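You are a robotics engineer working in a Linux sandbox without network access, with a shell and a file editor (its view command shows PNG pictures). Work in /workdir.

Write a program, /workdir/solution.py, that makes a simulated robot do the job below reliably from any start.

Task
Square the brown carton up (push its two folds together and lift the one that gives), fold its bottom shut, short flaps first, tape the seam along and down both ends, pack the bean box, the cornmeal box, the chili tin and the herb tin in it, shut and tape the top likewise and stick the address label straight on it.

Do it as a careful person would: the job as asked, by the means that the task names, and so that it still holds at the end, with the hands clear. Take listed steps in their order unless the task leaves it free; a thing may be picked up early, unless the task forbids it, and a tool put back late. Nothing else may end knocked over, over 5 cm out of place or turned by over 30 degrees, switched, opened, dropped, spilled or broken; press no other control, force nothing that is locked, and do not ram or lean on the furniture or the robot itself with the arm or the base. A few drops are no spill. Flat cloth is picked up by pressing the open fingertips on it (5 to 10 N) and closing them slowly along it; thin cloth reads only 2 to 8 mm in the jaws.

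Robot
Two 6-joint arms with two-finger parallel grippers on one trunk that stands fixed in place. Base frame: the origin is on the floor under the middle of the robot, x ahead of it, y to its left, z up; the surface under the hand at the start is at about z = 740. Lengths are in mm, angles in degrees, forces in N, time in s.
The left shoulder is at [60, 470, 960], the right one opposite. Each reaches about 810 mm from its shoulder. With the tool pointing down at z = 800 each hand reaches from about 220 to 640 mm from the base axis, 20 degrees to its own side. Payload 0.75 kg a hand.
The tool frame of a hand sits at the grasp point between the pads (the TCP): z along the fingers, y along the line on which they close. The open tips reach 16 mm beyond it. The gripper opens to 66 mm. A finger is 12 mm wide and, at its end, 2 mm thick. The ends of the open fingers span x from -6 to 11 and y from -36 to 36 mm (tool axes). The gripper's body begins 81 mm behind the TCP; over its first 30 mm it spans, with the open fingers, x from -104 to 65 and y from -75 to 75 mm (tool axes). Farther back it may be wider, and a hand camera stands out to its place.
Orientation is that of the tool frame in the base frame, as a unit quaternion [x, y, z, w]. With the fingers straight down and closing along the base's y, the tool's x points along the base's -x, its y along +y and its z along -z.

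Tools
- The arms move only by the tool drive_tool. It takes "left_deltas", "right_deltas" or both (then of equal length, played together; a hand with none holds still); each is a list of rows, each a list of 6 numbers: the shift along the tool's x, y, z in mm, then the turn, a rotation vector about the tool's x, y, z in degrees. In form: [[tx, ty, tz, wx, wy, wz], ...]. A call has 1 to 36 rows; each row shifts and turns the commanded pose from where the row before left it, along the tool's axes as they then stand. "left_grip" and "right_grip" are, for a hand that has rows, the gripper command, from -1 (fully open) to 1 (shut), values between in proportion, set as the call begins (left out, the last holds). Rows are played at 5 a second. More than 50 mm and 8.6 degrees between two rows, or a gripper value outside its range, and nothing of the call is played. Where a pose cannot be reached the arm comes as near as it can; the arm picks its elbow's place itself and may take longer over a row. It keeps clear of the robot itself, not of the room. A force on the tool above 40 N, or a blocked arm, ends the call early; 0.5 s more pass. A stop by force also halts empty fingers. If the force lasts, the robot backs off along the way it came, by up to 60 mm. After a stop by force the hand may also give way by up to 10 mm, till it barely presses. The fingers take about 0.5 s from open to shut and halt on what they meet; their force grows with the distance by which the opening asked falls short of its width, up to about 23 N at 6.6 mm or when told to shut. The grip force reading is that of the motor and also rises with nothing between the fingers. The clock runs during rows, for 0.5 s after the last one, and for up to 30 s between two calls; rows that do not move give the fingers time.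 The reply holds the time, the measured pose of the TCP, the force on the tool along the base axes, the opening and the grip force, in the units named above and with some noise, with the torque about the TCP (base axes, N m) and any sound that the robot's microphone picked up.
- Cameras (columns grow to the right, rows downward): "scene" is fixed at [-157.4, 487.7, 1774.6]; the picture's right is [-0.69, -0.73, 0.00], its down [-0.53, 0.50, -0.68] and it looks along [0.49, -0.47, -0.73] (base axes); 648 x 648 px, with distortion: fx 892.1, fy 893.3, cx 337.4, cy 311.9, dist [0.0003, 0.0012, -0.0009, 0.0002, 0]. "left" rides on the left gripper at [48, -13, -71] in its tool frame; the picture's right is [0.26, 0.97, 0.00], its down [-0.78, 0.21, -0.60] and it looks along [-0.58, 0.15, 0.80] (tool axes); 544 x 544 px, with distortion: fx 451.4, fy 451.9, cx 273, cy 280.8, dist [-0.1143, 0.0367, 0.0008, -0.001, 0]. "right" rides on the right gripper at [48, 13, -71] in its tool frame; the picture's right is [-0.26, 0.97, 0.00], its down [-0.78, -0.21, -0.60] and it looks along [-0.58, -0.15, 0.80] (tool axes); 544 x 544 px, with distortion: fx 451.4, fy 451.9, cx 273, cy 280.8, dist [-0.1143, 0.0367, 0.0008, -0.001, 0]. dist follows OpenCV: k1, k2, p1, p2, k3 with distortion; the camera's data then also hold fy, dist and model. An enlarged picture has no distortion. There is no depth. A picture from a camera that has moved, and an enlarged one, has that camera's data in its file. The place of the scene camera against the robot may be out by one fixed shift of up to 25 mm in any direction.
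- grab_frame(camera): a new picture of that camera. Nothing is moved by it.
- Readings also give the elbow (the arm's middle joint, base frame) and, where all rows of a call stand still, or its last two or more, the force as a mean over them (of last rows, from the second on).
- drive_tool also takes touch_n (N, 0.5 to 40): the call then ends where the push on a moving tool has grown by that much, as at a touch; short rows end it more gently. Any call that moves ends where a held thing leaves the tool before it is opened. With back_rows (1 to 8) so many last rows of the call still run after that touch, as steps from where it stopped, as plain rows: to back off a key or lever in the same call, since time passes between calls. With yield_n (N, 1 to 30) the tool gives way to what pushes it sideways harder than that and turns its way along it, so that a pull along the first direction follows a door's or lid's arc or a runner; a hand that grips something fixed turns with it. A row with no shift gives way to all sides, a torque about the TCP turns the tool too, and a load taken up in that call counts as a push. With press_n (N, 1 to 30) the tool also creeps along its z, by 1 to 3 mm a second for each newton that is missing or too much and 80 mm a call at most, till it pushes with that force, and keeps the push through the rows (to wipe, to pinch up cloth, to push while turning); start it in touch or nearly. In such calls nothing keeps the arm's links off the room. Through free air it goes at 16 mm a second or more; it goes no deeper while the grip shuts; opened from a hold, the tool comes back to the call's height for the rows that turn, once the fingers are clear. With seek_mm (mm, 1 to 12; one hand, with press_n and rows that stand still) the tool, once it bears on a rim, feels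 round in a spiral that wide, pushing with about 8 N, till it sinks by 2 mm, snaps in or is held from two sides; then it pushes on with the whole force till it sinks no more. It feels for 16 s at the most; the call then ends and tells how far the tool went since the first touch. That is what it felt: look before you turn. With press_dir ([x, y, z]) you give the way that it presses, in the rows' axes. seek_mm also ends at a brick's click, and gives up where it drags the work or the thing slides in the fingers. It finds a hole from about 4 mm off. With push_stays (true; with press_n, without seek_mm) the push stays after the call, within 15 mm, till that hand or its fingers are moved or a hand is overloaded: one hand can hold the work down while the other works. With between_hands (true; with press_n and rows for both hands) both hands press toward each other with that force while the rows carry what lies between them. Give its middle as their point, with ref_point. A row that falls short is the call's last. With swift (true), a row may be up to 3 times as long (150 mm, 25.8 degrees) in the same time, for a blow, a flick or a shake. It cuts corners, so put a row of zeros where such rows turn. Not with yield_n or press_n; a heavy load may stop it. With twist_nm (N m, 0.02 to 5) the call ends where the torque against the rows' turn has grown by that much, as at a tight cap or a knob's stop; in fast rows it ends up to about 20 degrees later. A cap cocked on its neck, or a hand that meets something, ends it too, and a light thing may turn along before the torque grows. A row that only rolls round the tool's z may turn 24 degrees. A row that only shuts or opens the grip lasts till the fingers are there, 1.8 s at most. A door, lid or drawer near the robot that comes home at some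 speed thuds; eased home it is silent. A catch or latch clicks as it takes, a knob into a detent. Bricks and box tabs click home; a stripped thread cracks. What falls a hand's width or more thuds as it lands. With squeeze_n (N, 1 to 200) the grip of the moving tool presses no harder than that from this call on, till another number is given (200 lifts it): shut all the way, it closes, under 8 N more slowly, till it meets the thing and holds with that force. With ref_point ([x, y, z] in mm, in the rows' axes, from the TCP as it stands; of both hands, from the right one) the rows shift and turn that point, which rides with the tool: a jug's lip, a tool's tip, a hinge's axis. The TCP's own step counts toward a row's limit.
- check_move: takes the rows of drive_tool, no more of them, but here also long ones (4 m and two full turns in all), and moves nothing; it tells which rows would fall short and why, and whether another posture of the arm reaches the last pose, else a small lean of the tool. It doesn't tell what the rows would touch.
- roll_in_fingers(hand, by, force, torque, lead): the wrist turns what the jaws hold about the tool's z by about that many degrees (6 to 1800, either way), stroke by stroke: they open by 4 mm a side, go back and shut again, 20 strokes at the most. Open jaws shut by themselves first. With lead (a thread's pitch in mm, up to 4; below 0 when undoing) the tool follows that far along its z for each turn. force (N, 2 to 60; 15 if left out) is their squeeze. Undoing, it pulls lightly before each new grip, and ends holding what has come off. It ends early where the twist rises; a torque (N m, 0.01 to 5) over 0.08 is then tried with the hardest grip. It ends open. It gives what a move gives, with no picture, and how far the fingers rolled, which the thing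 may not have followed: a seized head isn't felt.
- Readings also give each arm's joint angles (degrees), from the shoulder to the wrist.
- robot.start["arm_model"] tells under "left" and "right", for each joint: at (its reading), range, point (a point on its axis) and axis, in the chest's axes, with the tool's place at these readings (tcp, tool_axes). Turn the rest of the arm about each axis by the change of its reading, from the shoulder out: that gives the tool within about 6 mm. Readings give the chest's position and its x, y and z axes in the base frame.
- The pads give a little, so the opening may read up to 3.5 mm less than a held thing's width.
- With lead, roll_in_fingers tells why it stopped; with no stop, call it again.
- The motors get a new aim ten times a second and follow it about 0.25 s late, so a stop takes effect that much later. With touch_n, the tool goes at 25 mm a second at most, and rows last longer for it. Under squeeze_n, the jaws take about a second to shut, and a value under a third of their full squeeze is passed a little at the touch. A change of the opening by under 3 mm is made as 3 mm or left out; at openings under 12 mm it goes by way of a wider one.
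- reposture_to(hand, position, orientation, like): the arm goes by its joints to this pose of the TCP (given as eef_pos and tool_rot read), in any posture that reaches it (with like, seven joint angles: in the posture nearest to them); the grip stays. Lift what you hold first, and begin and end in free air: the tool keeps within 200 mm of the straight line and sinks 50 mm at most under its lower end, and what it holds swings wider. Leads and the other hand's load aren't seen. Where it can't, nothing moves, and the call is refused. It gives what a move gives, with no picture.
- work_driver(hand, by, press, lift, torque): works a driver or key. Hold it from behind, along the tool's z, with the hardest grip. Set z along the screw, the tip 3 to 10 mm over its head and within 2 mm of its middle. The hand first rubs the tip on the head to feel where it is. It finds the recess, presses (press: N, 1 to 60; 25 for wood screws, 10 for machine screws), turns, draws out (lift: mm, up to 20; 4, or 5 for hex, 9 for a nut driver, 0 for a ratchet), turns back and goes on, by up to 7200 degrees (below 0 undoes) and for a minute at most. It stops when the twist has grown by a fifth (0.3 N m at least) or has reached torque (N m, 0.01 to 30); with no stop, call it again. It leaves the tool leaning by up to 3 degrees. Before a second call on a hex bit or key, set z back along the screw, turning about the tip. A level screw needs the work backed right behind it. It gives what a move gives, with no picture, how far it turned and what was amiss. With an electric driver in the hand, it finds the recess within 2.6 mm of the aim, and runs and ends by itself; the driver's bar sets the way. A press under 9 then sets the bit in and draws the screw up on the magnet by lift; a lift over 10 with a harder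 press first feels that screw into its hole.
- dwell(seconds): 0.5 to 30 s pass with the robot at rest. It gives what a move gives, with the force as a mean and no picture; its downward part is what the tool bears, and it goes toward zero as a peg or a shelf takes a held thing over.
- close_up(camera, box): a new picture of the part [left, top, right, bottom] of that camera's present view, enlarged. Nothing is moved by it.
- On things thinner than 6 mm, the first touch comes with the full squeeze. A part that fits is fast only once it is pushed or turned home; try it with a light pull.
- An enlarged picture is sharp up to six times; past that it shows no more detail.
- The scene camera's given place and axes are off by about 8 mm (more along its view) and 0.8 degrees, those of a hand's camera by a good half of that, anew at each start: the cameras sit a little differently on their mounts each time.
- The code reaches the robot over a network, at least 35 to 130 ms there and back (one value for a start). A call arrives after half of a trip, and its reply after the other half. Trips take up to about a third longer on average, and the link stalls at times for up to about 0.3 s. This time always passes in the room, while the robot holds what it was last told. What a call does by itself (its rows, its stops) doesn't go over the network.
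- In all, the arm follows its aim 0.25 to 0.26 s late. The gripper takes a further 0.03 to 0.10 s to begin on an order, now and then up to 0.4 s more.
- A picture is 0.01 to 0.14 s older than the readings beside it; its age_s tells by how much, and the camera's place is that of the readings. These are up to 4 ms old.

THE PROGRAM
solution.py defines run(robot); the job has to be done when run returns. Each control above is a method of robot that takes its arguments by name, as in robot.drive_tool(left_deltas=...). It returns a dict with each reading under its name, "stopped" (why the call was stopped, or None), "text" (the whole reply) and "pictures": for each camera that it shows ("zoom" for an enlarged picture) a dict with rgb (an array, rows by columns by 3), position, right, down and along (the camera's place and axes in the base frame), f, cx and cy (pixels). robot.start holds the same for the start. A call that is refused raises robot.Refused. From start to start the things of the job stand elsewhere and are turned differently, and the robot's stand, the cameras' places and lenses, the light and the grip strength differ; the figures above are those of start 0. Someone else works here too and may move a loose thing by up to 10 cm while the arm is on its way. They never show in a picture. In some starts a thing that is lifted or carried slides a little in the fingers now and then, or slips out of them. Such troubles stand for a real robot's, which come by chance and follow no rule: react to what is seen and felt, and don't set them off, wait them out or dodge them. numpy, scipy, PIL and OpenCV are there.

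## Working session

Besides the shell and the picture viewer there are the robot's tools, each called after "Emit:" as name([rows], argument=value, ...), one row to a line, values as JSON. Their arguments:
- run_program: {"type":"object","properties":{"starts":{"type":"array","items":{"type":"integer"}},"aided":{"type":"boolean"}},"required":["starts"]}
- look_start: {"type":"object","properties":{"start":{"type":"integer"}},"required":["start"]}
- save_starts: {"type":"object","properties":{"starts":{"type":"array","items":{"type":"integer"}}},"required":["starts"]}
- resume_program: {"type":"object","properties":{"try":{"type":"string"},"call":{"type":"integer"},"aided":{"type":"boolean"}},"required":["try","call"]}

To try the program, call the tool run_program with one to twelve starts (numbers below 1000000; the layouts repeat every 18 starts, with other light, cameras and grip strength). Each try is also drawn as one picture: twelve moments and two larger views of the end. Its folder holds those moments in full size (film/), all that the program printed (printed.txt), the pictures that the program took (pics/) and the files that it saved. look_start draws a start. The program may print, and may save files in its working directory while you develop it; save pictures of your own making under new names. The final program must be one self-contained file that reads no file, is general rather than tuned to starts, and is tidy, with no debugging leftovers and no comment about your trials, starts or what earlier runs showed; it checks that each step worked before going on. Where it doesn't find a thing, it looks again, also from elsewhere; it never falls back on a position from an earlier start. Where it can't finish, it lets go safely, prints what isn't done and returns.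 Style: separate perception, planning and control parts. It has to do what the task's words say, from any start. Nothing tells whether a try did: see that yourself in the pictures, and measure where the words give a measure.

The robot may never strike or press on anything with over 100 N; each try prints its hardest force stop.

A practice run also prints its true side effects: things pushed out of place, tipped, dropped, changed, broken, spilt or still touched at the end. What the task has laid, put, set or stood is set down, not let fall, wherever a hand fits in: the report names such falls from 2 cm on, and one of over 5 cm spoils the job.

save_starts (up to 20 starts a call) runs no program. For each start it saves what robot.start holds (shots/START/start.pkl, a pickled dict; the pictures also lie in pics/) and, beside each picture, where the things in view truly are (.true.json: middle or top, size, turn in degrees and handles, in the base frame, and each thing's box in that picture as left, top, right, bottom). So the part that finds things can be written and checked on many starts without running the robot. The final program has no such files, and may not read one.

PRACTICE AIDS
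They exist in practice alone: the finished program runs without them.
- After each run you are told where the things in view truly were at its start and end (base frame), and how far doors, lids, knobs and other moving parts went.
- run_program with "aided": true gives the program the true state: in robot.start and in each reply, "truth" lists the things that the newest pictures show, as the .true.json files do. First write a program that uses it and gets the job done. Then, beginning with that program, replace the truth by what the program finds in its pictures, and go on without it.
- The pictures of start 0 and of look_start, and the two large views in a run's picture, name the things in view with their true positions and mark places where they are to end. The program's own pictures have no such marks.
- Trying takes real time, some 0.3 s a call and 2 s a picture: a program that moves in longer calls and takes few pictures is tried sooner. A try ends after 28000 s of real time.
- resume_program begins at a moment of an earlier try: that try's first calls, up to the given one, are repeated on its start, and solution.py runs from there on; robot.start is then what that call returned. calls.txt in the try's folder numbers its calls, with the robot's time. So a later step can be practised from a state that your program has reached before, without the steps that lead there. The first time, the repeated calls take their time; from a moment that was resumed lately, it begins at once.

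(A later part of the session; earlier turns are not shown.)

```bash
cd /workdir; cat dev/stage.py dev/h.py dev/tp.py dev/exp.py; cat solution.py; cat last build py
```

```text
"""runs stages of the Job with checkpoints; resumes by matching robot.start"""
from h import *
import glob,re
_fit=sol.fit_outline
def _logged(*a,**k):
    r=_fit(*a,**k); log('   fit',r[0],'+-',r[1],round(r[2],2)); return r
sol.fit_outline=_logged
def checkpoint(P,J,name):
    H=J.hands; r,rep=H.robot,H.reply; H.robot=None; H.reply={a:b for a,b in rep.items() if a not in('pictures','text')}
    with open(f'ck_{P.calls:04d}_{name}.pkl','wb') as f: pickle.dump((H.reply['time'],H.reply['left_joint angles']+H.reply['right_joint angles']),f); pickle.dump((P.calls,name,J.__dict__,P.truth),f)
    H.robot,H.reply=r,rep; log(f'== CK {P.calls} before {name} t={rep["time"]}')
def begin(robot):
    s=os.getcwd().split('_start')[-1]; st=robot.start
    P=Proxy(robot); J=Job(P); name=None
    if st['time']>0:
        best=None
        for f in sorted(glob.glob(f'/workdir/runs/*_start{s}/ck_*.pkl')):
            with open(f,'rb') as fh: t,q=pickle.load(fh)
            e=abs(t-st['time'])+np.abs(vec(*q)-(st['left_joint angles']+st['right_joint angles'])).sum()
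            if best is None or e<=best[0]: best=e,f
        with open(best[1],'rb') as fh: pickle.load(fh); P.calls,name,d,P.truth=pickle.load(fh)
        J.__dict__.update(d); J.hands.robot=P; J.hands.reply=st; log('resumed',best)
    P.hands=J.hands; P.scene=None
    f=f'/workdir/runs/scene_{s}.pkl'
    if 'scene' in (st.get('pictures') or {}) and st['time']==0: pickle.dump({a:b for a,b in st['pictures']['scene'].items()},open(f,'wb'))
    if os.path.exists(f): P.scene=dv.View(pickle.load(open(f,'rb')))
    return P,J,name
def report(P,J):
    K=J.scene.carton; f=J.scene.spots.get('flat carton')
    P.peek((K.pose.p-Z*40) if K else f.p-Y*60 if f else vec(400,-100,740),330); P.carton()
    if K: log('   est',K.pose.p,'yaw',round(K.pose.yaw,1),'corner',round(K.corner,1),K.upper)
    elif f: log('   est',f.p,round(f.yaw-90,1))
def stages(robot,names,until=None,loud=()):
    P,J,first=begin(robot)
    names=names[names.index(first) if first else 0:]
    for n in names:
        if n!=first and n!='survey': P.quiet=True; J.hands.call('dwell',seconds=0.5); checkpoint(P,J,n)
        if n==until: break
        P.quiet=n not in loud
        try: getattr(J,n)() if isinstance(n,str) else n(P,J)
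        except Trouble as e: log('TROUBLE',n,e,[f'{f.name}:{f.lineno}' for f in traceback.extract_tb(e.__traceback__)[1:]]); report(P,J); break
        report(P,J)
    return P,J
"""dev harness: logging proxy, checkpoints, scene peeks"""
import pickle, os, sys, time, traceback
from sol import *
import sol, dv
np.set_printoptions(precision=1,suppress=True,linewidth=220)
log=dv.log
CAL11={'left':([-.44,-.64,.27,1.09,-.04,-.37],[3.6,.3,-9.4,-.29,.27,.17]),'right':([.62,-.01,-.62,-1.81,.6,-1.71],[-.4,.06,-1.04,-.41,-.11,-.24])}
class Proxy:
    dry=False; owed=''
    def __init__(s,robot,calls=0):
        s.r=robot; s.calls=calls; s.start=robot.start; s.Refused=robot.Refused; s.truth={}; s.hands=None; s.quiet=False; s.n=0; s.scene=None; s.tag=''; s.fresh={}; s.note(robot.start)
        with open('replies.pkl','ab') as fh: pickle.dump((calls,{a:b for a,b in robot.start.items() if a not in('pictures','text')}),fh)
    def note(s,r):
        if r.get('pictures'): s.fresh={t['name']:t for t in r.get('truth') or []}; s.truth.update(s.fresh)
    def __getattr__(s,name):
        if name.startswith('__'): raise AttributeError(name)
        def f(**k):
            r=getattr(s.r,name)(**k); s.calls+=1; s.note(r); H=s.hands
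            if name=='close_up': s.owed+=str(r.get('heard') or '')
            elif s.owed: r['heard']=s.owed+' '+str(r.get('heard') or ''); s.owed=''
            with open('replies.pkl','ab') as fh: pickle.dump((s.calls,{a:b for a,b in r.items() if a not in('pictures','text')}),fh)
            if name in('drive_tool',) and H and not s.quiet:
                H.reply=r
                for h in HANDS:
                    if h+'_deltas' in k:
                        m=H.pose(h); a=H.arms[h].aim
                        log(f"#{s.calls} {h[0]}",m.p.round().astype(int),'e',m.p-a.p,'F',H.force(h).round().astype(int),'op',r[h+'_opening'],'q',H.joints(h).astype(int),r.get('heard') or '')
            if r.get('stopped'): log('  STOP',s.calls,r['stopped'][:160])
            for x in r:
                if 'out of reach' in x: log('  OOR',s.calls,str(r[x])[:160])
            for c,p in (r.get('pictures') or {}).items():
                s.n+=1; nm=f'v{s.n:03d}_{s.tag or k.get("camera")}'; s.tag=''
                cv2.imwrite(nm+'.jpg',p['rgb'][:,:,::-1],[1,92])
                if k.get('camera')!='scene' and H:
                    pickle.dump(dict(pic=p,truth=r.get('truth'),r={a:b for a,b in H.reply.items() if a not in('pictures','truth','text')},cam=k.get('camera'),cal={h:(a.offsets,a.mount,a.chain.shoulder) for h,a in H.arms.items()}),open(nm+'.pkl','wb'))
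            return r
        return f
    def peek(s,c,rad=250,tag='s'):
        v=s.scene; u=v.project(c); w=min(324,rad*v.K[0,0]/np.linalg.norm(c-v.pose.p)); u=np.clip(u,w,648-w); s.tag=tag
        s.close_up(camera='scene',box=[int(b) for b in(u[0]-w,u[1]-w,u[0]+w,u[1]+w)])
    def carton(s):
        t=s.truth.get('brown carton',{})
        log('   carton',t.get('centre'),t.get('yaw'),t.get('tilt'),'in',s.truth.get('brown carton inside',{}).get('top'),' '.join(f"{''.join(w[0] for w in k[13:].replace('back','k').split()[:2])}={v['now']:.0f}" for k,v in sorted(s.truth.items()) if 'now' in v))
    def show(s,*names):
        for k,t in s.fresh.items():
            if any(n in k for n in names): log('   ',k,t.get('centre'),t.get('yaw'),t.get('tilt'),t.get('foot_top_z'))
def rig(robot,resume=None):
    """bench for start 11 with its known calibration"""
    P=Proxy(robot,resume[1] if resume else 0); P.scene=dv.View(pickle.load(open('/workdir/shots/11/start.pkl','rb'))['pictures']['scene'])
    H=Hands(P); P.hands=H
    for h,a in H.arms.items():
        a.offsets=vec(*CAL11[h][0]); a.mount=nudge(vec(*CAL11[h][1])); a.chain.shoulder=a.chain.shoulder-Z*3; H.adopt(h); a.opening=H.opening(h)
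    return P,H
O=Pose()
ROOM=[Box(O,(200,-900,600),(900,900,740)),Box(O,(-400,-700,0),(190,700,830)),Box(Pose((590,-220,740),rot(Y,25)),(0,-240,0),(100,240,330))]
def travel(H,h,T,blocks,**k):
    a=H.arms[h]; q=a.chain.solve(T) if isinstance(T,Pose) else T
    if slack(q)<0: raise Trouble(f'unreachable {h} {T.p} {q}')
    if a.adrift: H.anchor(h)
    H.move({h:Space(a,ROOM+blocks,H.arms[OTHER[h]]).route(q)},step=38,turn=7,**k)
from stage import *
def held(slant,x=-184,z=-7): return Pose((x,32.6,z),axes(lean(X,slant),x=-X))
def gun_true(P,K):
    t=P.truth['red tape gun']; c=vec(*t['centre']); d=vec(*t['handles'][0])-c
    return c,d
def gun_fit(P,J):
    from scipy.optimize import least_squares
    H=J.hands; t=P.truth['red tape gun']; T=H.pose('right'); c=T.inv()@vec(*t['centre']); h=T.inv()@vec(*t['handles'][0])
    def G(v): return Pose(v[2:],rot(Z,v[1])@held(v[0]).R.T)
    def res(v): g=G(v); return np.r_[g@vec(-141.5,50.5,0)-c,g@vec(-234.6,32.6,0)-h]
    v=least_squares(res,np.r_[35,0,GUN_HELD.inv().p]).x
    return v,T@G(v),G(v).inv().p
def glog(P,J,tag=''):
    H=J.hands; t=P.truth['red tape gun']; T=H.pose('right'); v,G,tcp=gun_fit(P,J); K=J.scene.carton
    c=vec(*P.truth['brown carton inside']['top']); g=level(c[0],c[1],K.pose.p[2],wrap(P.truth['brown carton']['yaw']-K.pose.yaw,180)+K.pose.yaw).inv()@G
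    log(f'  {tag} slant {v[0]:.0f} rock {v[1]:.0f} tcp',tcp.round().astype(int),'roller',g.p.round().astype(int),'tilt %.0f yaw %.0f'%(np.degrees(g.z[2]),np.degrees(g.z[0])),'e',(T.p-H.arms['right'].aim.p).round().astype(int),'Mz %.2f'%(vec(*H.reply['right_moment'])@T.z),'F',H.force('right').round().astype(int),H.opening('right'),*H.sounds.split(),c[:2].astype(int)); H.sounds=''
def wound(K,place,Hd,wind,force):
    G=gun_at(K,*place); T=G@Hd
    return Push(T.turned(G.z,wind),K.pose.R@vec(*force),G.p)

def watch(P,J,every=False):
    """logs each roll with the places of its rips"""
    H=J.hands
    def see(t,x=0): K=J.scene.carton; P.peek(K.pose.p+Z*40+X*x*.7,260); glog(P,J,t)
    _roll=Job.roll
    def roll(s,carton,pitch,places,force,*a):
        k=0 if pitch==TOP else 1; out=[]
        try:
            for n,(p,(r,ah)) in enumerate(zip(places,_roll(s,carton,pitch,places,force,*a))):
                out.append(f"{p[k]:.0f}{'R' if r else ''}({ah:.0f})"); H.sounds=H.sounds.replace('rip','')
                if n in(1,8,25) or every: see(f'at {p[k]:.0f}',p[0])
                yield r,ah
        finally: log('  roll',pitch,force,*out)
    Job.roll=roll
    return see
from tp import *
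def run(robot):
    P,J,n=begin(robot); P.quiet=True
    H=J.hands; K=J.scene.carton; H.sounds=''; see=watch(P,J,True)
    try:
        J.tape_near_end(K); see('off'); P.quiet=False; J.put_gun_back(); P.peek(H.pose('right').p,300); P.show('gun'); log(J.scene.spots['tape gun']@vec(-141.5,50.5,29),J.scene.spots['tape gun'].yaw)
    except Trouble as e: log('TROUBLE',e); see('trouble')
    report(P,J); H.call('dwell',seconds=0.5); checkpoint(P,J,'flip')
import sys, shutil, traceback
sys.path.insert(0,'/workdir/dev')
def run(robot):
    shutil.copy('/workdir/dev/exp.py','exp_used.txt'); shutil.copy('/workdir/dev/sol.py','sol_used.txt')
    import exp
    try: exp.run(robot)
    except Exception: exp.log(traceback.format_exc()[-900:])
#!/bin/bash
# last [cols size [files]]: print log of newest run and montage
d=$(ls -dt /workdir/runs/* | head -1); [ -n "$R" ] && d=/workdir/runs/$R; echo $d; cd $d; cut -c1-${W:-200} log.txt | tail -${N:-60}; tail -5 printed.txt | cut -c1-300
if [ -n "$1" ]; then c=$1; s=$2; shift; shift; /workdir/py -c "import cv2,numpy;cv2.imwrite('/workdir/pics/a.jpg',numpy.zeros((8,8),numpy.uint8))"; /workdir/py /workdir/dev/mont.py $c $s ${@:-v*.jpg} 2>/dev/null; fi
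#!/bin/bash
cd /workdir; first=1; for f in parts/*.py; do [ $first = 1 ] || printf '\n\n'; first=0; cat $f; done > dev/sol.py
#!/bin/bash
PYTHONPATH=$PYTHONPATH:/workdir/dev exec python3 "$@"
```

```bash
cd /workdir; R=089_start9 N=70 W=190 ./last; ls -ld --time-style=full-iso runs/0[78]* | awk '{print $7,$9}' | cut -c1-8,19-
```

```text
/workdir/runs/089_start9
resumed (np.float64(0.0), '/workdir/runs/088_start9/ck_0311_near.pkl')
  at -12 slant 29 rock 9 tcp [-187   30  -14] roller [-129   -5  -19] tilt -1 yaw -4 e [-1  2 -3] Mz 0.72 F [-8  3 -5] 22.4 [ 373 -102]
  at -12 slant 29 rock 9 tcp [-187   30  -14] roller [-129   -5  -18] tilt -1 yaw -4 e [ 0  2 -4] Mz 0.75 F [-6  4 -6] 22.4 [ 373 -102]
  at -17 slant 29 rock 9 tcp [-187   30  -14] roller [-129   -3  -19] tilt -1 yaw -3 e [-1  2  0] Mz 0.54 F [-6  1 -1] 22.4 [ 373 -102]
  at -22 slant 29 rock 9 tcp [-187   31  -14] roller [-129   -4  -22] tilt -1 yaw -3 e [-1  2  1] Mz 0.51 F [-8  2  0] 22.4 [ 373 -101]
  at -27 slant 28 rock 10 tcp [-187   31  -14] roller [-130   -5  -30] tilt -1 yaw -4 e [-1  2  2] Mz 0.40 F [-7  1  2] 22.4 [ 373 -101]
  at -32 slant 28 rock 9 tcp [-187   30  -14] roller [-129   -6  -35] tilt -1 yaw -4 e [-1  2  1] Mz 0.59 F [-8  2  1] 22.4 [ 373 -101]
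  at -37 slant 28 rock 10 tcp [-186   31  -14] roller [-131   -7  -41] tilt -1 yaw -5 e [-1  2  2] Mz 0.52 F [-8  2  2] 22.4 [ 373 -101]
  at -42 slant 28 rock 9 tcp [-187   31  -14] roller [-130   -8  -49] tilt -1 yaw -5 e [-1  2  1] Mz 0.43 F [-6  0  0] 22.4 [ 373 -101]
  at -47 slant 27 rock 9 tcp [-187   31  -14] roller [-130  -10  -52] tilt -0 yaw -5 e [-1  2 -1] Mz 0.47 F [-6  1  1] 22.4 [ 373 -101]
  roll 2 (6.5, -0.5) -12R(-1) -12(-1) -17(-1) -22(-1) -27(-1) -32(-1) -37R(-0) -42(-1) -47(-1)
  at -6 slant 27 rock 10 tcp [-187   30  -14] roller [-131  -15  -16] tilt 1 yaw -6 e [ 1  1 -4] Mz 1.10 F [-8  3 -6] 22.7 [ 373 -101]
  at -6 slant 27 rock 11 tcp [-187   31  -14] roller [-132  -15  -17] tilt -0 yaw -7 e [ 2  0 -4] Mz 0.94 F [-6  2 -7] 23.0 [ 373 -101]
  at -11 slant 27 rock 11 tcp [-187   31  -14] roller [-131  -14  -15] tilt -0 yaw -6 e [ 2  1 -1] Mz 0.88 F [-7  1 -1] 23.0 [ 373 -101]
  at -16 slant 26 rock 11 tcp [-187   31  -15] roller [-131  -15  -16] tilt -0 yaw -7 e [1 2 3] Mz 0.55 F [-8  1  1] 23.0 [ 373 -101]
  at -21 slant 25 rock 11 tcp [-187   31  -15] roller [-132  -18  -25] tilt 0 yaw -8 e [1 3 2] Mz 0.53 F [-7  1  0] 23.0 [ 373 -101]
  at -26 slant 25 rock 10 tcp [-187   31  -15] roller [-131  -17  -30] tilt 0 yaw -8 e [1 3 2] Mz 0.51 F [-8  1  1] 23.0 [ 373 -101]
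  at -31 slant 25 rock 11 tcp [-187   32  -15] roller [-132  -21  -38] tilt 0 yaw -8 e [2 1 2] Mz 0.63 F [-7  2 -2] 23.0 [ 373 -101]
  at -36 slant 25 rock 11 tcp [-187   31  -15] roller [-132  -20  -44] tilt 0 yaw -8 e [1 2 0] Mz 0.48 F [-6  1  0] 23.0 [ 373 -101]
  at -41 slant 24 rock 11 tcp [-187   32  -15] roller [-133  -23  -49] tilt 1 yaw -9 e [2 2 1] Mz 0.45 F [-7  1  0] 23.0 [ 373 -101]
  at -46 slant 24 rock 10 tcp [-186   32  -15] roller [-132  -24  -51] tilt 1 yaw -9 e [1 2 1] Mz 0.46 F [-7  3  1] 23.0 [ 373 -101]
  roll 2 (7, -0.5) -6(-1) -6(0) -11(1) -16(1) -21(1) -26(1) -31(2) -36(1) -41(1) -46(1)
  at -18 slant 23 rock 11 tcp [-186   31  -15] roller [-134  -28  -32] tilt 2 yaw -10 e [ 3  0 -7] Mz 1.15 F [-6  4 -8] 23.0 [ 373 -101]
  at -18 slant 24 rock 11 tcp [-187   31  -15] roller [-132  -28  -28] tilt 2 yaw -9 e [ 3 -1 -6] Mz 1.09 F [ -6   0 -10] 23.2 [ 373 -101]
  at -23 slant 23 rock 12 tcp [-187   31  -15] roller [-134  -29  -28] tilt 1 yaw -11 e [ 3  0 -3] Mz 0.85 F [-6  2 -2] 23.2 [ 373 -101]
  at -28 slant 22 rock 12 tcp [-187   32  -16] roller [-134  -31  -28] tilt 1 yaw -11 e [3 2 1] Mz 0.61 F [-7  3  1] 23.2 [ 373 -101]
  at -33 slant 22 rock 12 tcp [-186   32  -16] roller [-134  -31  -36] tilt 2 yaw -11 e [3 1 1] Mz 0.54 F [-6  2  1] 23.2 [ 373 -101]
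  at -38 slant 21 rock 12 tcp [-186   33  -16] roller [-134  -33  -41] tilt 2 yaw -12 e [3 1 2] Mz 0.47 F [-7  2  0] 23.2 [ 373 -101]
  at -43 slant 21 rock 11 tcp [-186   32  -16] roller [-134  -36  -49] tilt 2 yaw -12 e [3 1 1] Mz 0.52 F [-6  2  0] 23.2 [ 373 -101]
  at -48 slant 20 rock 11 tcp [-187   32  -16] roller [-136  -39  -55] tilt 2 yaw -13 e [3 1 0] Mz 0.46 F [-7  0  0] 23.2 [ 374 -101]
  roll 2 (7.5, -0.5) -18(1) -18(2) -23(2) -28(3) -33(3) -38(3) -43(3) -48(3)
TROUBLE the tape did not take on the near end
  trouble slant 20 rock 4 tcp [-189   35  -16] roller [-140  -40  121] tilt 10 yaw -3 e [-2  3  0] Mz 0.11 F [-2 -2 -7] 21.0 snap [373 -97]
   carton [380.0, -21.0, 866.0] 174.0 90 in [373.0, -97.0, 911.0] kb=90 kt=3 kw=92 fb=90 ft=-0 lb=90 lt=0 lw=88 rb=90 rt=0 rw=88
   est [372.1 -99.  916.5] yaw -5.8 corner 87.5 [90.3 93.2 89.2 91.9]
== CK 381 before flip t=636.3
00:05:38 runs/070_start11
00:11:44 runs/071_start11
00:20:15 runs/072_start11
00:20:14 runs/072_start12
00:20:15 runs/072_start13
00:20:26 runs/072_start5
00:20:15 runs/072_start7
00:20:27 runs/072_start9
00:51:14 runs/073_start9
00:57:09 runs/074_start9
01:00:07 runs/075_start9
01:05:52 runs/076_start9
01:12:33 runs/077_start9
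01:15:27 runs/078_start9
01:22:45 runs/079_start9
01:28:27 runs/080_start9
01:34:42 runs/081_start9
01:38:28 runs/082_start9
01:43:17 runs/083_start9
01:48:36 runs/084_start9
01:55:05 runs/085_start9
01:59:52 runs/086_start9
02:05:19 runs/087_start9
02:10:42 runs/088_start9
02:15:42 runs/089_start9
```

```bash
cd /workdir; R=088_start9 N=50 W=190 ./last; cat runs/088_start9/exp_used.txt
```

```text
/workdir/runs/088_start9
resumed (np.float64(0.0), '/workdir/runs/079_start9/ck_0224_take_gun.pkl')
  taken slant 36 rock 0 tcp [-184   36   -8] roller [ 230 -519  -49] tilt 57 yaw 6 e [ 2  0 -1] Mz -0.04 F [ 0 -1 -7] 21.8 [ 374 -101]
  at -43 slant 36 rock -11 tcp [-184   35  -11] roller [122  13 -48] tilt -5 yaw -0 e [  3   1 -10] Mz -0.81 F [ 7 -1 -8] 23.7 [ 373 -101]
  at -8 slant 36 rock -12 tcp [-184   35  -11] roller [124  15  -7] tilt -6 yaw 1 e [ 1  2 -8] Mz -0.84 F [ 6 -1 -8] 23.8 [ 373 -101]
  roll 88 (-6.5, 0) -48(-3) -43(-2) -38(-2) -33(-2) -28(-1) -23(-0) -18R(-0) -13(-1) -8(-1) -3(0) 2(6) 7R(6) 12(15)
  at -43 slant 35 rock -12 tcp [-187   36  -13] roller [121   9 -52] tilt -4 yaw -0 e [  2   0 -10] Mz -0.99 F [ 6 -1 -7] 23.8 snap [ 373 -101]
  at -8 slant 34 rock -12 tcp [-187   35  -13] roller [121   8  -6] tilt -4 yaw -0 e [ 2  2 -6] Mz -0.83 F [ 5 -2 -6] 23.9 [ 373 -101]
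  roll 88 (-7, 0) -48(-4) -43(-2) -38R(-2) -33R(-1) -28(-1) -23(-1) -18(-1) -13R(-1) -8(-1) -3(-1) 2R(1) 7(5) 12(9)
  at 88 slant 32 rock -2 tcp [-187   34  -13] roller [94  5 14] tilt -2 yaw 2 e [2 2 0] Mz -0.33 F [ 4  3 11] 21.6 [ 373 -103]
  at 52 slant 31 rock -2 tcp [-188   34  -13] roller [54 -6 14] tilt -1 yaw 1 e [ 5 -4 -2] Mz -0.33 F [5 1 9] 21.6 [ 373 -103]
  at -50 slant 31 rock -3 tcp [-187   33  -13] roller [-44  -9  14] tilt -0 yaw 1 e [ 5 -2 -4] Mz -0.32 F [4 0 9] 21.7 [373 -99]
  roll 76 (0, -13) 88(-2) 88(-1) 88(-0) 82R(1) 76(2) 70(2) 64R(3) 58(3) 52(2) 46R(4) 40(3) 34(5) 28R(4) 22(5) 16(5) 10R(5) 4(5) -2(5) -8R(5) -14(4) -20(4) -26(3) -32R(4) -38(4) -44(4) -50R(3
  up slant 32 rock -2 tcp [-186   33  -14] roller [-99  -2  38] tilt -2 yaw 2 e [-1  2 -1] Mz 0.12 F [-2 -3 -6] 21.7 [373 -99]
== CK 311 before near t=570.7
  at -11 slant 31 rock 8 tcp [-186   31  -14] roller [-131    2   -9] tilt -1 yaw 2 e [-5  4  1] Mz 0.78 F [-9  4 -1] 22.1 [ 373 -102]
  at -46 slant 26 rock 9 tcp [-186   32  -15] roller [-131  -17  -47] tilt 1 yaw -3 e [-1  3  1] Mz 0.62 F [-7  1  0] 22.4 [ 373 -101]
  roll 27 (7, -1.5) -11R(-6) -11(-5) -16(-2) -21(-2) -26(-2) -31(-2) -36(-2) -41(-1) -46(-1) -51(-1)
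  at -5 slant 27 rock 10 tcp [-187   32  -14] roller [-129  -22  -13] tilt 1 yaw -3 e [ 0 -1 -7] Mz 1.04 F [-7  0 -6] 22.8 [ 373 -100]
  at -40 slant 23 rock 11 tcp [-186   33  -15] roller [-132  -29  -44] tilt 2 yaw -6 e [1 2 1] Mz 0.72 F [-7  1  1] 22.8 [ 373 -100]
  roll 27 (7.5, -1.5) -5(-1) -5(-1) -10(-0) -15(-0) -20(-0) -25(0) -30(0) -35(0) -40(1) -45(0) -50(0)
  at -17 slant 23 rock 12 tcp [-186   32  -15] roller [-134  -36  -28] tilt 3 yaw -7 e [ 3 -1 -7] Mz 1.03 F [-6  2 -8] 23.2 [ 374 -101]
  at -52 slant 21 rock 12 tcp [-187   32  -16] roller [-134  -39  -59] tilt 3 yaw -8 e [ 3  0 -1] Mz 0.70 F [-7  1  0] 23.5 [ 374 -100]
  roll 27 (8, -1.5) -17(1) -17(1) -22(2) -27(2) -32(2) -37(2) -42(2) -47(2) -52(2)
  at 0 slant 22 rock 12 tcp [-187   32  -16] roller [-134  -41  -11] tilt 3 yaw -8 e [ 3 -1 -6] Mz 1.14 F [-8  0 -8] 23.5 [ 374 -100]
  at -35 slant 21 rock 12 tcp [-187   33  -16] roller [-134  -40  -41] tilt 3 yaw -9 e [4 2 1] Mz 0.82 F [-9  0  1] 23.7 [374 -99]
  roll 27 (8, -1.5) 0(3) 0(2) -5(3) -10(3) -15(3) -20(3) -25(3) -30(3) -35(3) -40(3) -45(3) -50(3)
TROUBLE the tape did not take on the near end
  trouble slant 21 rock 4 tcp [-189   34  -16] roller [-136  -39  118] tilt 8 yaw -4 e [ 1  1 -2] Mz 0.07 F [-2 -3 -7] 20.9 snap [372 -96]
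   carton [380.0, -19.0, 866.0] 175.0 90 in [372.0, -96.0, 911.0] kb=90 kt=3 kw=92 fb=90 ft=-0 lb=90 lt=0 lw=88 rb=90 rt=0 rw=88
   est [372.1 -99.  916.5] yaw -5.8 corner 87.5 [90.3 93.2 89.2 91.9]
== CK 379 before flip t=649.2
from tp import *
def run(robot):
    P,J,n=begin(robot); P.quiet=True; J.holding=-55
    H=J.hands; K=J.scene.carton; H.sounds=''; see=watch(P,J)
    try:
        J.take_gun(); P.peek(H.pose('right').p,300); glog(P,J,'taken')
        J.tape_far_end(K); J.tape_top(K); see('up')
        H.call('dwell',seconds=0.5); checkpoint(P,J,'near')
        J.tape_near_end(K); see('off'); P.quiet=False; J.put_gun_back(); P.peek(H.pose('right').p,300); P.show('gun'); log(J.scene.spots['tape gun']@vec(-141.5,50.5,29),J.scene.spots['tape gun'].yaw)
    except Trouble as e: log('TROUBLE',e); see('trouble')
    report(P,J); H.call('dwell',seconds=0.5); checkpoint(P,J,'flip')
```

```bash
cd /workdir; cat runs/064_start11/exp_used.txt; echo ------; cat runs/065_start11/exp_used.txt; echo ------; cat runs/070_start11/exp_used.txt; grep -n "def pull_at" -A14 dev/*.py | head -40
```

```text
from steps import *
def run(robot):
    g=Rig(robot,('058_start11',217)); c=vec(390,-110,880)
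    C=level(385,-107,916.5,9)
    def ang(r=330): g.peek(c,r); g.carton()
    def both(K,gap,r,t=12): return dict(left=side2(K,1,gap,t,r,0,-88).moved(Z*8-X*8),right=side2(K,-1,gap,t,r,0,-88).moved(Z*8-X*5))
    g.swing(**both(C.moved(Z*130),60,90),grip={'left':1,'right':1})
    g.go(**both(C,20,90)); g.go(**both(C,-8,90),step=5,hold=2); ang()
    P={h:[] for h in HANDS}
    g.go(**both(C.moved(Z*60),-8,90),step=15); ang()
    for i in range(0,31):
        a=6*i; up=np.interp(a,[0,30,150,180],[60,110,110,60])
        for h,T in both(C.moved(Z*up),-8,90+a).items(): P[h].append(T)
    for k in range(0,31,8):
        g.go(**{h:P[h][k:k+8] for h in HANDS},ang=7); ang()
    g.go(**both(C.moved(-Z*4),-8,270),step=6,hold=2); ang()
    g.go(**both(C,30,270),step=10); ang()
------
from steps import *
def run(robot):
    g=Rig(robot,('064_start11',236)); c=vec(390,-100,850)
    C=g.mem['C']=level(382.5,-99,843,-1)
    def ang(r=260): g.peek(c,r); g.carton()
    def both(a,dz): return {h:pull_at(C@vec(0,s*76.5,0),s*C.R[:,1],a,dz,side=s) for h,s in(('left',1),('right',-1))}
    log([ik(h,T) for h,T in both(0,0).items()])
    g.go(**{h:g.aim[h].ahead(-30).moved(Z*130) for h in HANDS})
    g.swing(**both(0,50)); g.go(**both(0,15)); ang()
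    a0=0
    for a in(15,35,60,90,110,130):
        B=[both(x,-3) for x in np.arange(a0,a+1,5)]; a0=a
        g.go(**{h:[b[h] for b in B] for h in HANDS},hold=2); ang()
    B=[both(x,10) for x in np.arange(a0,29,-10)]
    g.go(**{h:[b[h] for b in B]+[B[-1][h].moved(Z*50)] for h in HANDS}); ang()
------
from h import *
FROM=('058_start11',217)
def run(robot):
    P,H=rig(robot,FROM); C=level(385,-107,918.5,9); L=level(502,193,815,0)
    B=[Box(C,(-112,-78,-178),(112,78,0)),Box(L,(-34,-60,-75),(86,60,0)),Box(O,(270,30,740),(610,200,780))]
    def hold(F,x,z,t=36,az=-15): 
        R=F.R@rot(Y,t)@rot(Z,az)@axes(X,y=Z); return Pose(F@vec(x,0,z)-R@FINGERTIP,R)
    def see(): P.peek(C@vec(0,37,10),130); P.show('address')
    travel(H,'right',Pose(C@vec(60,-150,90),axes(lean(Y,35),x=-Y)),B,opening={'right':0})
    travel(H,'left',hold(L,-75,8),B,opening={'left':16})
    H.move({'left':[hold(L,-65,0),hold(L,-44,0)]},step=6); P.grab_frame(camera='left'); H.grip('left',0); P.grab_frame(camera='left')
    H.move({'left':[hold(L,-44,15),hold(L,-75,60),hold(L,-85,110),hold(L,-85,200)]},step=12); P.peek(L.p+Z*150,200); P.show('address')
    D=C@Pose((0,37,0))
    H.move({'left':hold(D,-17,110)})
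    for x,z in((-17,80),(-17,66),(-27,45),(-38,22),(-43,6)):
        H.move({'left':hold(D,x,z)},step=5); see()
    def dab(x,y,z): R=C.R@axes(lean(vec(-.3,1,0),25),x=-Y); return Pose(C@vec(x,y,z)-R@FINGERTIP,R)
    log(Space(H.arms['right'],ROOM,H.arms['left']).rate([dab(30,37,0)]))
    H.move({'right':[dab(30,20,40),dab(30,37,10)]}); H.move({'right':Push(dab(30,37,0),-6*Z,C@vec(30,37,0))},step=4,hold=2); see()
    H.grip('left',10); see()
    H.move({'left':hold(D,-70,12)},step=5); see()
    H.move({'left':hold(D,-110,70).moved(Y*100)}); see()
    H.move({'right':[Push(dab(x,37,0),-6*Z,C@vec(x,37,0)) for x in(0,-48)]},step=8,hold=2); see()
    H.move({'right':[dab(-48,37,30),dab(-48,-100,80)]}); see(); P.grab_frame(camera='right'); log(P.calls)
dev/steps.py:45:def pull_at(hinge,d,a,dz=0,t0=46,side=1):
dev/steps.py-46-    'flap with hinge point, falling toward d, at angle a; hand on the d side'
dev/steps.py-47-    e=Z*cosd(a)+d*sind(a); n=Z*sind(a)-d*cosd(a)
dev/steps.py-48-    if a<=62: return back(hinge+76*e+2*n+Z*dz,-d,t0,25,side)
dev/steps.py-49-    return back(hinge+51*e+3*n+Z*dz,-d,np.interp(a,[62,90,120],[t0,30,12]),0,side)
```

```bash
cd /workdir; cat parts/45_finding.py; sed -n 1,75p parts/40_views.py
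```

```text
# ======================================================================================================================
# Perception: finding the things
# ======================================================================================================================

def plan_picture(views, tint, grid):
    """The mean of a tint over the views that see each point of a level grid; near and steep views count most."""
    total, weights = np.zeros(grid.shape[:2]), np.full(grid.shape[:2], 1e-12)
    for view in views:
        pixels, reach = view.project(grid), view.pose.p - grid
        weight = (view.sample(view.open, pixels) > 0.99) * (reach[..., 2] / np.sum(reach ** 2, -1)) ** 2
        total += weight * view.sample(view.tint(tint), pixels)
        weights += weight
    return (total / weights).astype(np.float32)


def slide(views, marks, about, span, turns, cell):
    """Slides a pattern of marks over the plan near a level frame; gives the frame where it fits best and its score."""
    size = int(max(norm(points[:, :2]).max() for _, _, points in marks) / cell) + 1
    ticks = cell * np.arange(-size - int(span / cell), size + int(span / cell) + 1)
    grid = about.p + np.stack(np.meshgrid(ticks, ticks, [0], indexing="ij"), -1)[:, :, 0]
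    layers = {(tint, points[0, 2]) for tint, _, points in marks}
    plans = {(tint, z): cv2.GaussianBlur(plan_picture(views, tint, grid + Z * z), (0, 0), 0.7) for tint, z in layers}
    best = -np.inf, about
    for turn in turns:
        kernels = {layer: np.zeros((2 * size + 1,) * 2, np.float32) for layer in layers}
        for tint, weight, points in marks:
            cells = np.round(points @ rot(Z, about.yaw + turn).T / cell).astype(int) + size
            np.add.at(kernels[tint, points[0, 2]], (cells[:, 0], cells[:, 1]), weight / len(points))
        scores = sum(cv2.filter2D(plans[layer], -1, kernels[layer]) for layer in layers)[size:-size, size:-size]
        i, j = np.unravel_index(scores.argmax(), scores.shape)
        if scores[i, j] > best[0]:
            best = float(scores[i, j]), level(*grid[size + i, size + j], about.yaw + turn)
    return best[::-1]


def find(views, kind, about, span, swing=180):
    """Where a thing of a kind stands within span of a level frame; None if it is not seen there."""
    reach = max(norm(points[:, :2]).max() for _, _, points in kind.marks)
    swing, step = min(swing, kind.period / 2), np.degrees(kind.cell / reach)
    spot, _ = slide(views, kind.marks, about, span, np.arange(-swing, swing + step, 1.5 * step), kind.cell)
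    turns = np.linspace(-1, 1, 13) * step if kind.period else [0]
    spot, score = slide(views, kind.marks, spot, 1.5 * kind.cell, turns, max(0.7, kind.cell / 5))
    return spot if score > kind.least else None


def bare_places(views):
    """Points of the table, 10 mm apart, that were seen and have no wooden tray or other brown thing near them."""
    grid = np.stack(np.meshgrid(np.arange(240, 700, 10), np.arange(-200, 520, 10), [TABLE + 10], indexing="ij"), -1)[:, :, 0]
    seen = np.any([view.sees(grid) for view in views], 0)
    wooden = ndimage.binary_opening(ndimage.uniform_filter(plan_picture(views, "brown", grid), 3) > 0.3, np.ones((7, 7)))
    return grid[seen & ~ndimage.binary_dilation(wooden, iterations=2)][:, :2]


def outline(view, solids):
    """Points on the outer outline of convex solids, as mixes of their corners, with their pixels and outward normals."""
    mask, pixels, first, rows = np.zeros((view.size,) * 2, np.float32), view.project(np.vstack(solids)), 0, []
    for corners in solids:
        view.fill(mask, corners)
        ring = first + cv2.convexHull(pixels[first:first + len(corners)].astype(np.float32), returnPoints=False)[:, 0]
        for a, b in zip(ring, np.roll(ring, -1)):
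            count = int(min(norm(pixels[b] - pixels[a]), 900) / 9 + 0.5)
            rows += [(a, b, (k + 0.5) / count) for k in range(count)]
        first += len(corners)
    a, b, share = np.reshape(rows, (-1, 3)).T
    a, b, corner = a.astype(int), b.astype(int), np.eye(first)
    mix = corner[a] * (1 - share[:, None]) + corner[b] * share[:, None]
    places, normals = view.project(mix @ np.vstack(solids)), unit((pixels[b] - pixels[a])[:, ::-1] * (1, -1))
    keep = np.ones(len(places), bool)
    for out in (-5, 2, 6):
        probe = places + out * normals
        keep &= (view.sample(view.open, probe) > 0.99) & ((view.sample(mask, probe) < 0.5) | (out < 0))
    return mix[keep], places[keep], normals[keep]


def edge_offsets(view, tint, places, normals, reach):
    """How far along each normal the tint ends; nan where it shows no edge within reach."""
    steps = np.arange(-reach - 4, reach + 5)
    pixels = places[:, None] + steps[:, None] * normals[:, None]
    profile = view.sample(view.tint(tint), pixels)
    drop = -ndimage.gaussian_filter1d(profile, 1.3, order=1) * (view.sample(view.open, pixels + 4 * normals[:, None]) > 0.99)
    peak = 4 + np.argmax((drop * np.exp(-0.5 * (steps / reach) ** 2))[:, 4:-4], 1)
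    before, top, after = (drop[np.arange(len(drop)), peak + k] for k in (-1, 0, 1))
    fine = (after - before) / np.maximum(2 * (2 * top - before - after), 1e-6)
    return np.where((top > 0.06) & (top >= np.maximum(before, after)), steps[peak] + fine, np.nan)


def likeness(views, tint, solids):
    """By how much the tint that solids cover in the views outweighs the lack of it, as a share of the pictures."""
    total = 0.0
    for view in views:
        mask = np.zeros((view.size // 4,) * 2, np.float32)
        for corners in solids:
            view.fill(mask, corners)
        total += np.mean(mask * view.open[2::4, 2::4] * (2 * np.minimum(1.5 * view.tint(tint)[2::4, 2::4], 1) - 1))
    return total


def climb(views, tint, model, starts, spread):
    """Steps a model's values for as long as its likeness to the views grows; the first of the starts is expected."""
    def merit(values):
        return likeness(views, tint, model(values)) - 6e-4 * np.sum(np.abs(values - vec(*starts[0])) / spread)

    best, values = max(((merit(start), vec(*start)) for start in starts), key=lambda pair: pair[0])
    for size in (1, 0.5, 0.25):
        for _ in range(8):
            trials = [values + sign * size * step for step in np.diag(spread) for sign in (-1, 1)]
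            merits = [merit(trial) for trial in trials]
            if max(merits) < best + 1e-4:
                break
            best, values = max(merits), trials[np.argmax(merits)]
    return values


def fit_outline(views, tint, model, guess, spread, reaches=(20, 14, 9, 6, 5, 5)):
    """Bends a model's outline onto the edges of a tint.

    model gives the solids for some values; these start from guess and are known to about spread.
    Gives the values, how uncertain they remain, and the share of the outline that lies on an edge.
    """
    guess, spread = vec(*guess), vec(*spread)
    values = guess.copy()
    for reach in reaches:
        solids = model(values)
        nudged = [np.vstack(model(values + 0.01 * change)) for change in np.diag(spread)]
        slopes, misses = [], []
        for view in views:
            mix, places, normals = outline(view, solids)
            misses.append(edge_offsets(view, tint, places, normals, reach))
            slopes.append(np.stack([np.sum((view.project(mix @ c) - places) * normals, 1) / 0.01 for c in nudged], 1))
        slopes, misses = np.vstack(slopes), np.concatenate(misses)
        found, step, scale = np.isfinite(misses), np.zeros(len(values)), reach / 4
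        misses = np.nan_to_num(misses)
        for _ in range(4):
            weights = found / (1 + ((misses - slopes @ step) / scale) ** 2) / (12 * scale ** 2)
            normal = slopes.T @ (weights[:, None] * slopes) + np.eye(len(values))
            step = np.linalg.solve(normal, slopes.T @ (weights * misses) + (guess - values) / spread)
        values += step * spread
    agreeing = np.sum(found & (np.abs(misses - slopes @ step) < 4)) / max(len(misses), 30)
    return values, spread * np.sqrt(np.diag(np.linalg.inv(normal))), agreeing


def find_carton(views, build, starts, spread):
    """The values for which build gives the carton that the views show; None if its outline does not agree."""
    def model(values):
        return build(values).solids()

    values, _, agreeing = fit_outline(views, "brown", model, climb(views, "brown", model, starts, spread), spread)
    return values if agreeing > 0.6 else None


def find_leaflet(points):
    """A block round the upright sheet that most of the high marks beyond the things lie on."""
    high = points[(points[:, 2] > TABLE + 15) & (points[:, 0] > 560) & (points[:, 0] < 950)]
    trios = high[np.random.default_rng(0).integers(len(high), size=(300, 3))]
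    normals = unit(np.cross(trios[:, 1] - trios[:, 0], trios[:, 2] - trios[:, 0]))
    near = np.abs(normals @ high.T - np.sum(normals * trios[:, 0], 1)[:, None]) < 3
    sheet = high[near[np.argmax(near.sum(1) * (np.abs(normals[:, 0]) > 0.5))]]
    back = np.linalg.svd(sheet - sheet.mean(0), full_matrices=False)[2][2]
    back *= np.sign(back[0])
    frame = Pose(sheet.mean(0), axes(Z - back * back[2], x=back))
    local = frame.inv() @ sheet
    return Box(frame, local.min(0) - (0, 45, 120), local.max(0) + (120, 45, 30))
# ======================================================================================================================
# Perception: pictures, and the calibration of arms and cameras from them
# ======================================================================================================================

class View:
    """A hand camera's picture, freed of distortion, with the posture that it was taken in."""

    HUES = {"brown": (5, 0.42, 0.8), "yellow": (17, 0.7, 4), "red": (-24, 0.55, 1.5), "blue": (183, 0.6, 1.5),
            "green": (130, 0.3, 1)}

    def __init__(self, picture, hand, joints, opening):
        self.hand, self.joints, self.opening = hand, joints, opening
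        self.focal = vec(picture["f"], picture.get("fy", picture["f"]))
        self.centre = vec(picture["cx"], picture["cy"])
        matrix = np.array([[self.focal[0], 0, self.centre[0]], [0, self.focal[1], self.centre[1]], [0, 0, 1]])
        self.rgb = cv2.undistort(np.ascontiguousarray(picture["rgb"]), matrix, vec(*picture.get("dist", [0] * 5)))
        self.size, self.cast, self.tints = len(self.rgb), np.zeros(2), {}
        camera = Pose(picture["position"], axes(picture["along"], x=picture["right"]))
        self.on_tool = Chain(hand).pose(joints).inv() @ camera
        self.place(Chain(hand).pose(joints), Pose(), 3)

    def place(self, tool, mount, margin=1):
        """Sets the camera's frame from the tool's, and marks what the fingers leave open."""
        self.pose = tool @ self.on_tool @ mount
        self.open = np.ones(self.rgb.shape[:2], np.float32)
        for side in (-1, 1):
            finger = [(x + sign * margin, side * (self.opening / 2 + y), z + margin) for xs, ys, z in
                      (((-5, 11), (-margin, 4), 17), ((-27, 27), (-margin, 23), -42), ((-20, 20), (-margin, 25), -60))
                      for x, sign in zip(xs, (-1, 1)) for y in ys]
            self.fill(self.open, tool @ finger, 0)

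    def hide(self, centres, radii):
        """Marks what balls cover as not open."""
        depths = (centres - self.pose.p) @ self.pose.z
        for pixel, depth, radius in zip(self.project(centres), depths, radii):
            if depth > radius and np.abs(pixel).max() < 3000:
                cv2.circle(self.open, pixel.astype(int).tolist(), int(1.1 * radius * self.focal[0] / depth), 0, -1)

    def camera(self, chain, offsets, mount):
        return chain.pose(self.joints + offsets) @ self.on_tool @ mount

    def chroma(self):
        """Warmth and greenness of each pixel, less the camera's cast."""
        red, green, blue = np.moveaxis(np.log(cv2.GaussianBlur(self.rgb.astype(np.float32), (0, 0), 0.7) + 8), 2, 0)
        return np.stack([red - blue, green - (red + blue) / 2], 2) - self.cast

    def tint(self, name):
        """How much of a hue, or of brightness, each pixel has, from 0 to 1."""
        if name not in self.tints:
            if name == "bright":
                strength = self.rgb.min(2) / np.percentile(self.rgb.min(2), 99)
            else:
                angle, full, purity = self.HUES[name]
                along, across = np.moveaxis(self.chroma() @ rot(Z, angle)[:2, :2], 2, 0)
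                strength = (along - purity * np.abs(across)) / full
            self.tints[name] = np.clip(strength, 0, 1).astype(np.float32)
        return self.tints[name]

    def project(self, points):
        local = (np.asarray(points) - self.pose.p) @ self.pose.R
        return local[..., :2] / np.maximum(local[..., 2:], 5) * self.focal + self.centre

    def rays(self, pixels):
        flat = (np.asarray(pixels, float) - self.centre) / self.focal
        return unit(np.concatenate([flat, np.ones_like(flat[..., :1])], -1) @ self.pose.R.T)

    def at_height(self, pixels, z):
        rays = self.rays(pixels)
        return self.pose.p + rays * (z - self.pose.p[2]) / np.minimum(rays[..., 2:], -1e-3)

    def fill(self, image, points, value=1):
        """Paints the convex hull of points into an image of any scale."""
        scale = len(image) / self.size
        pixels = np.clip((self.project(points) + 0.5) * scale - 0.5, -3000, 3000)
        cv2.fillConvexPoly(image, cv2.convexHull(np.round(pixels * 8).astype(np.int32)), value, shift=3)
```

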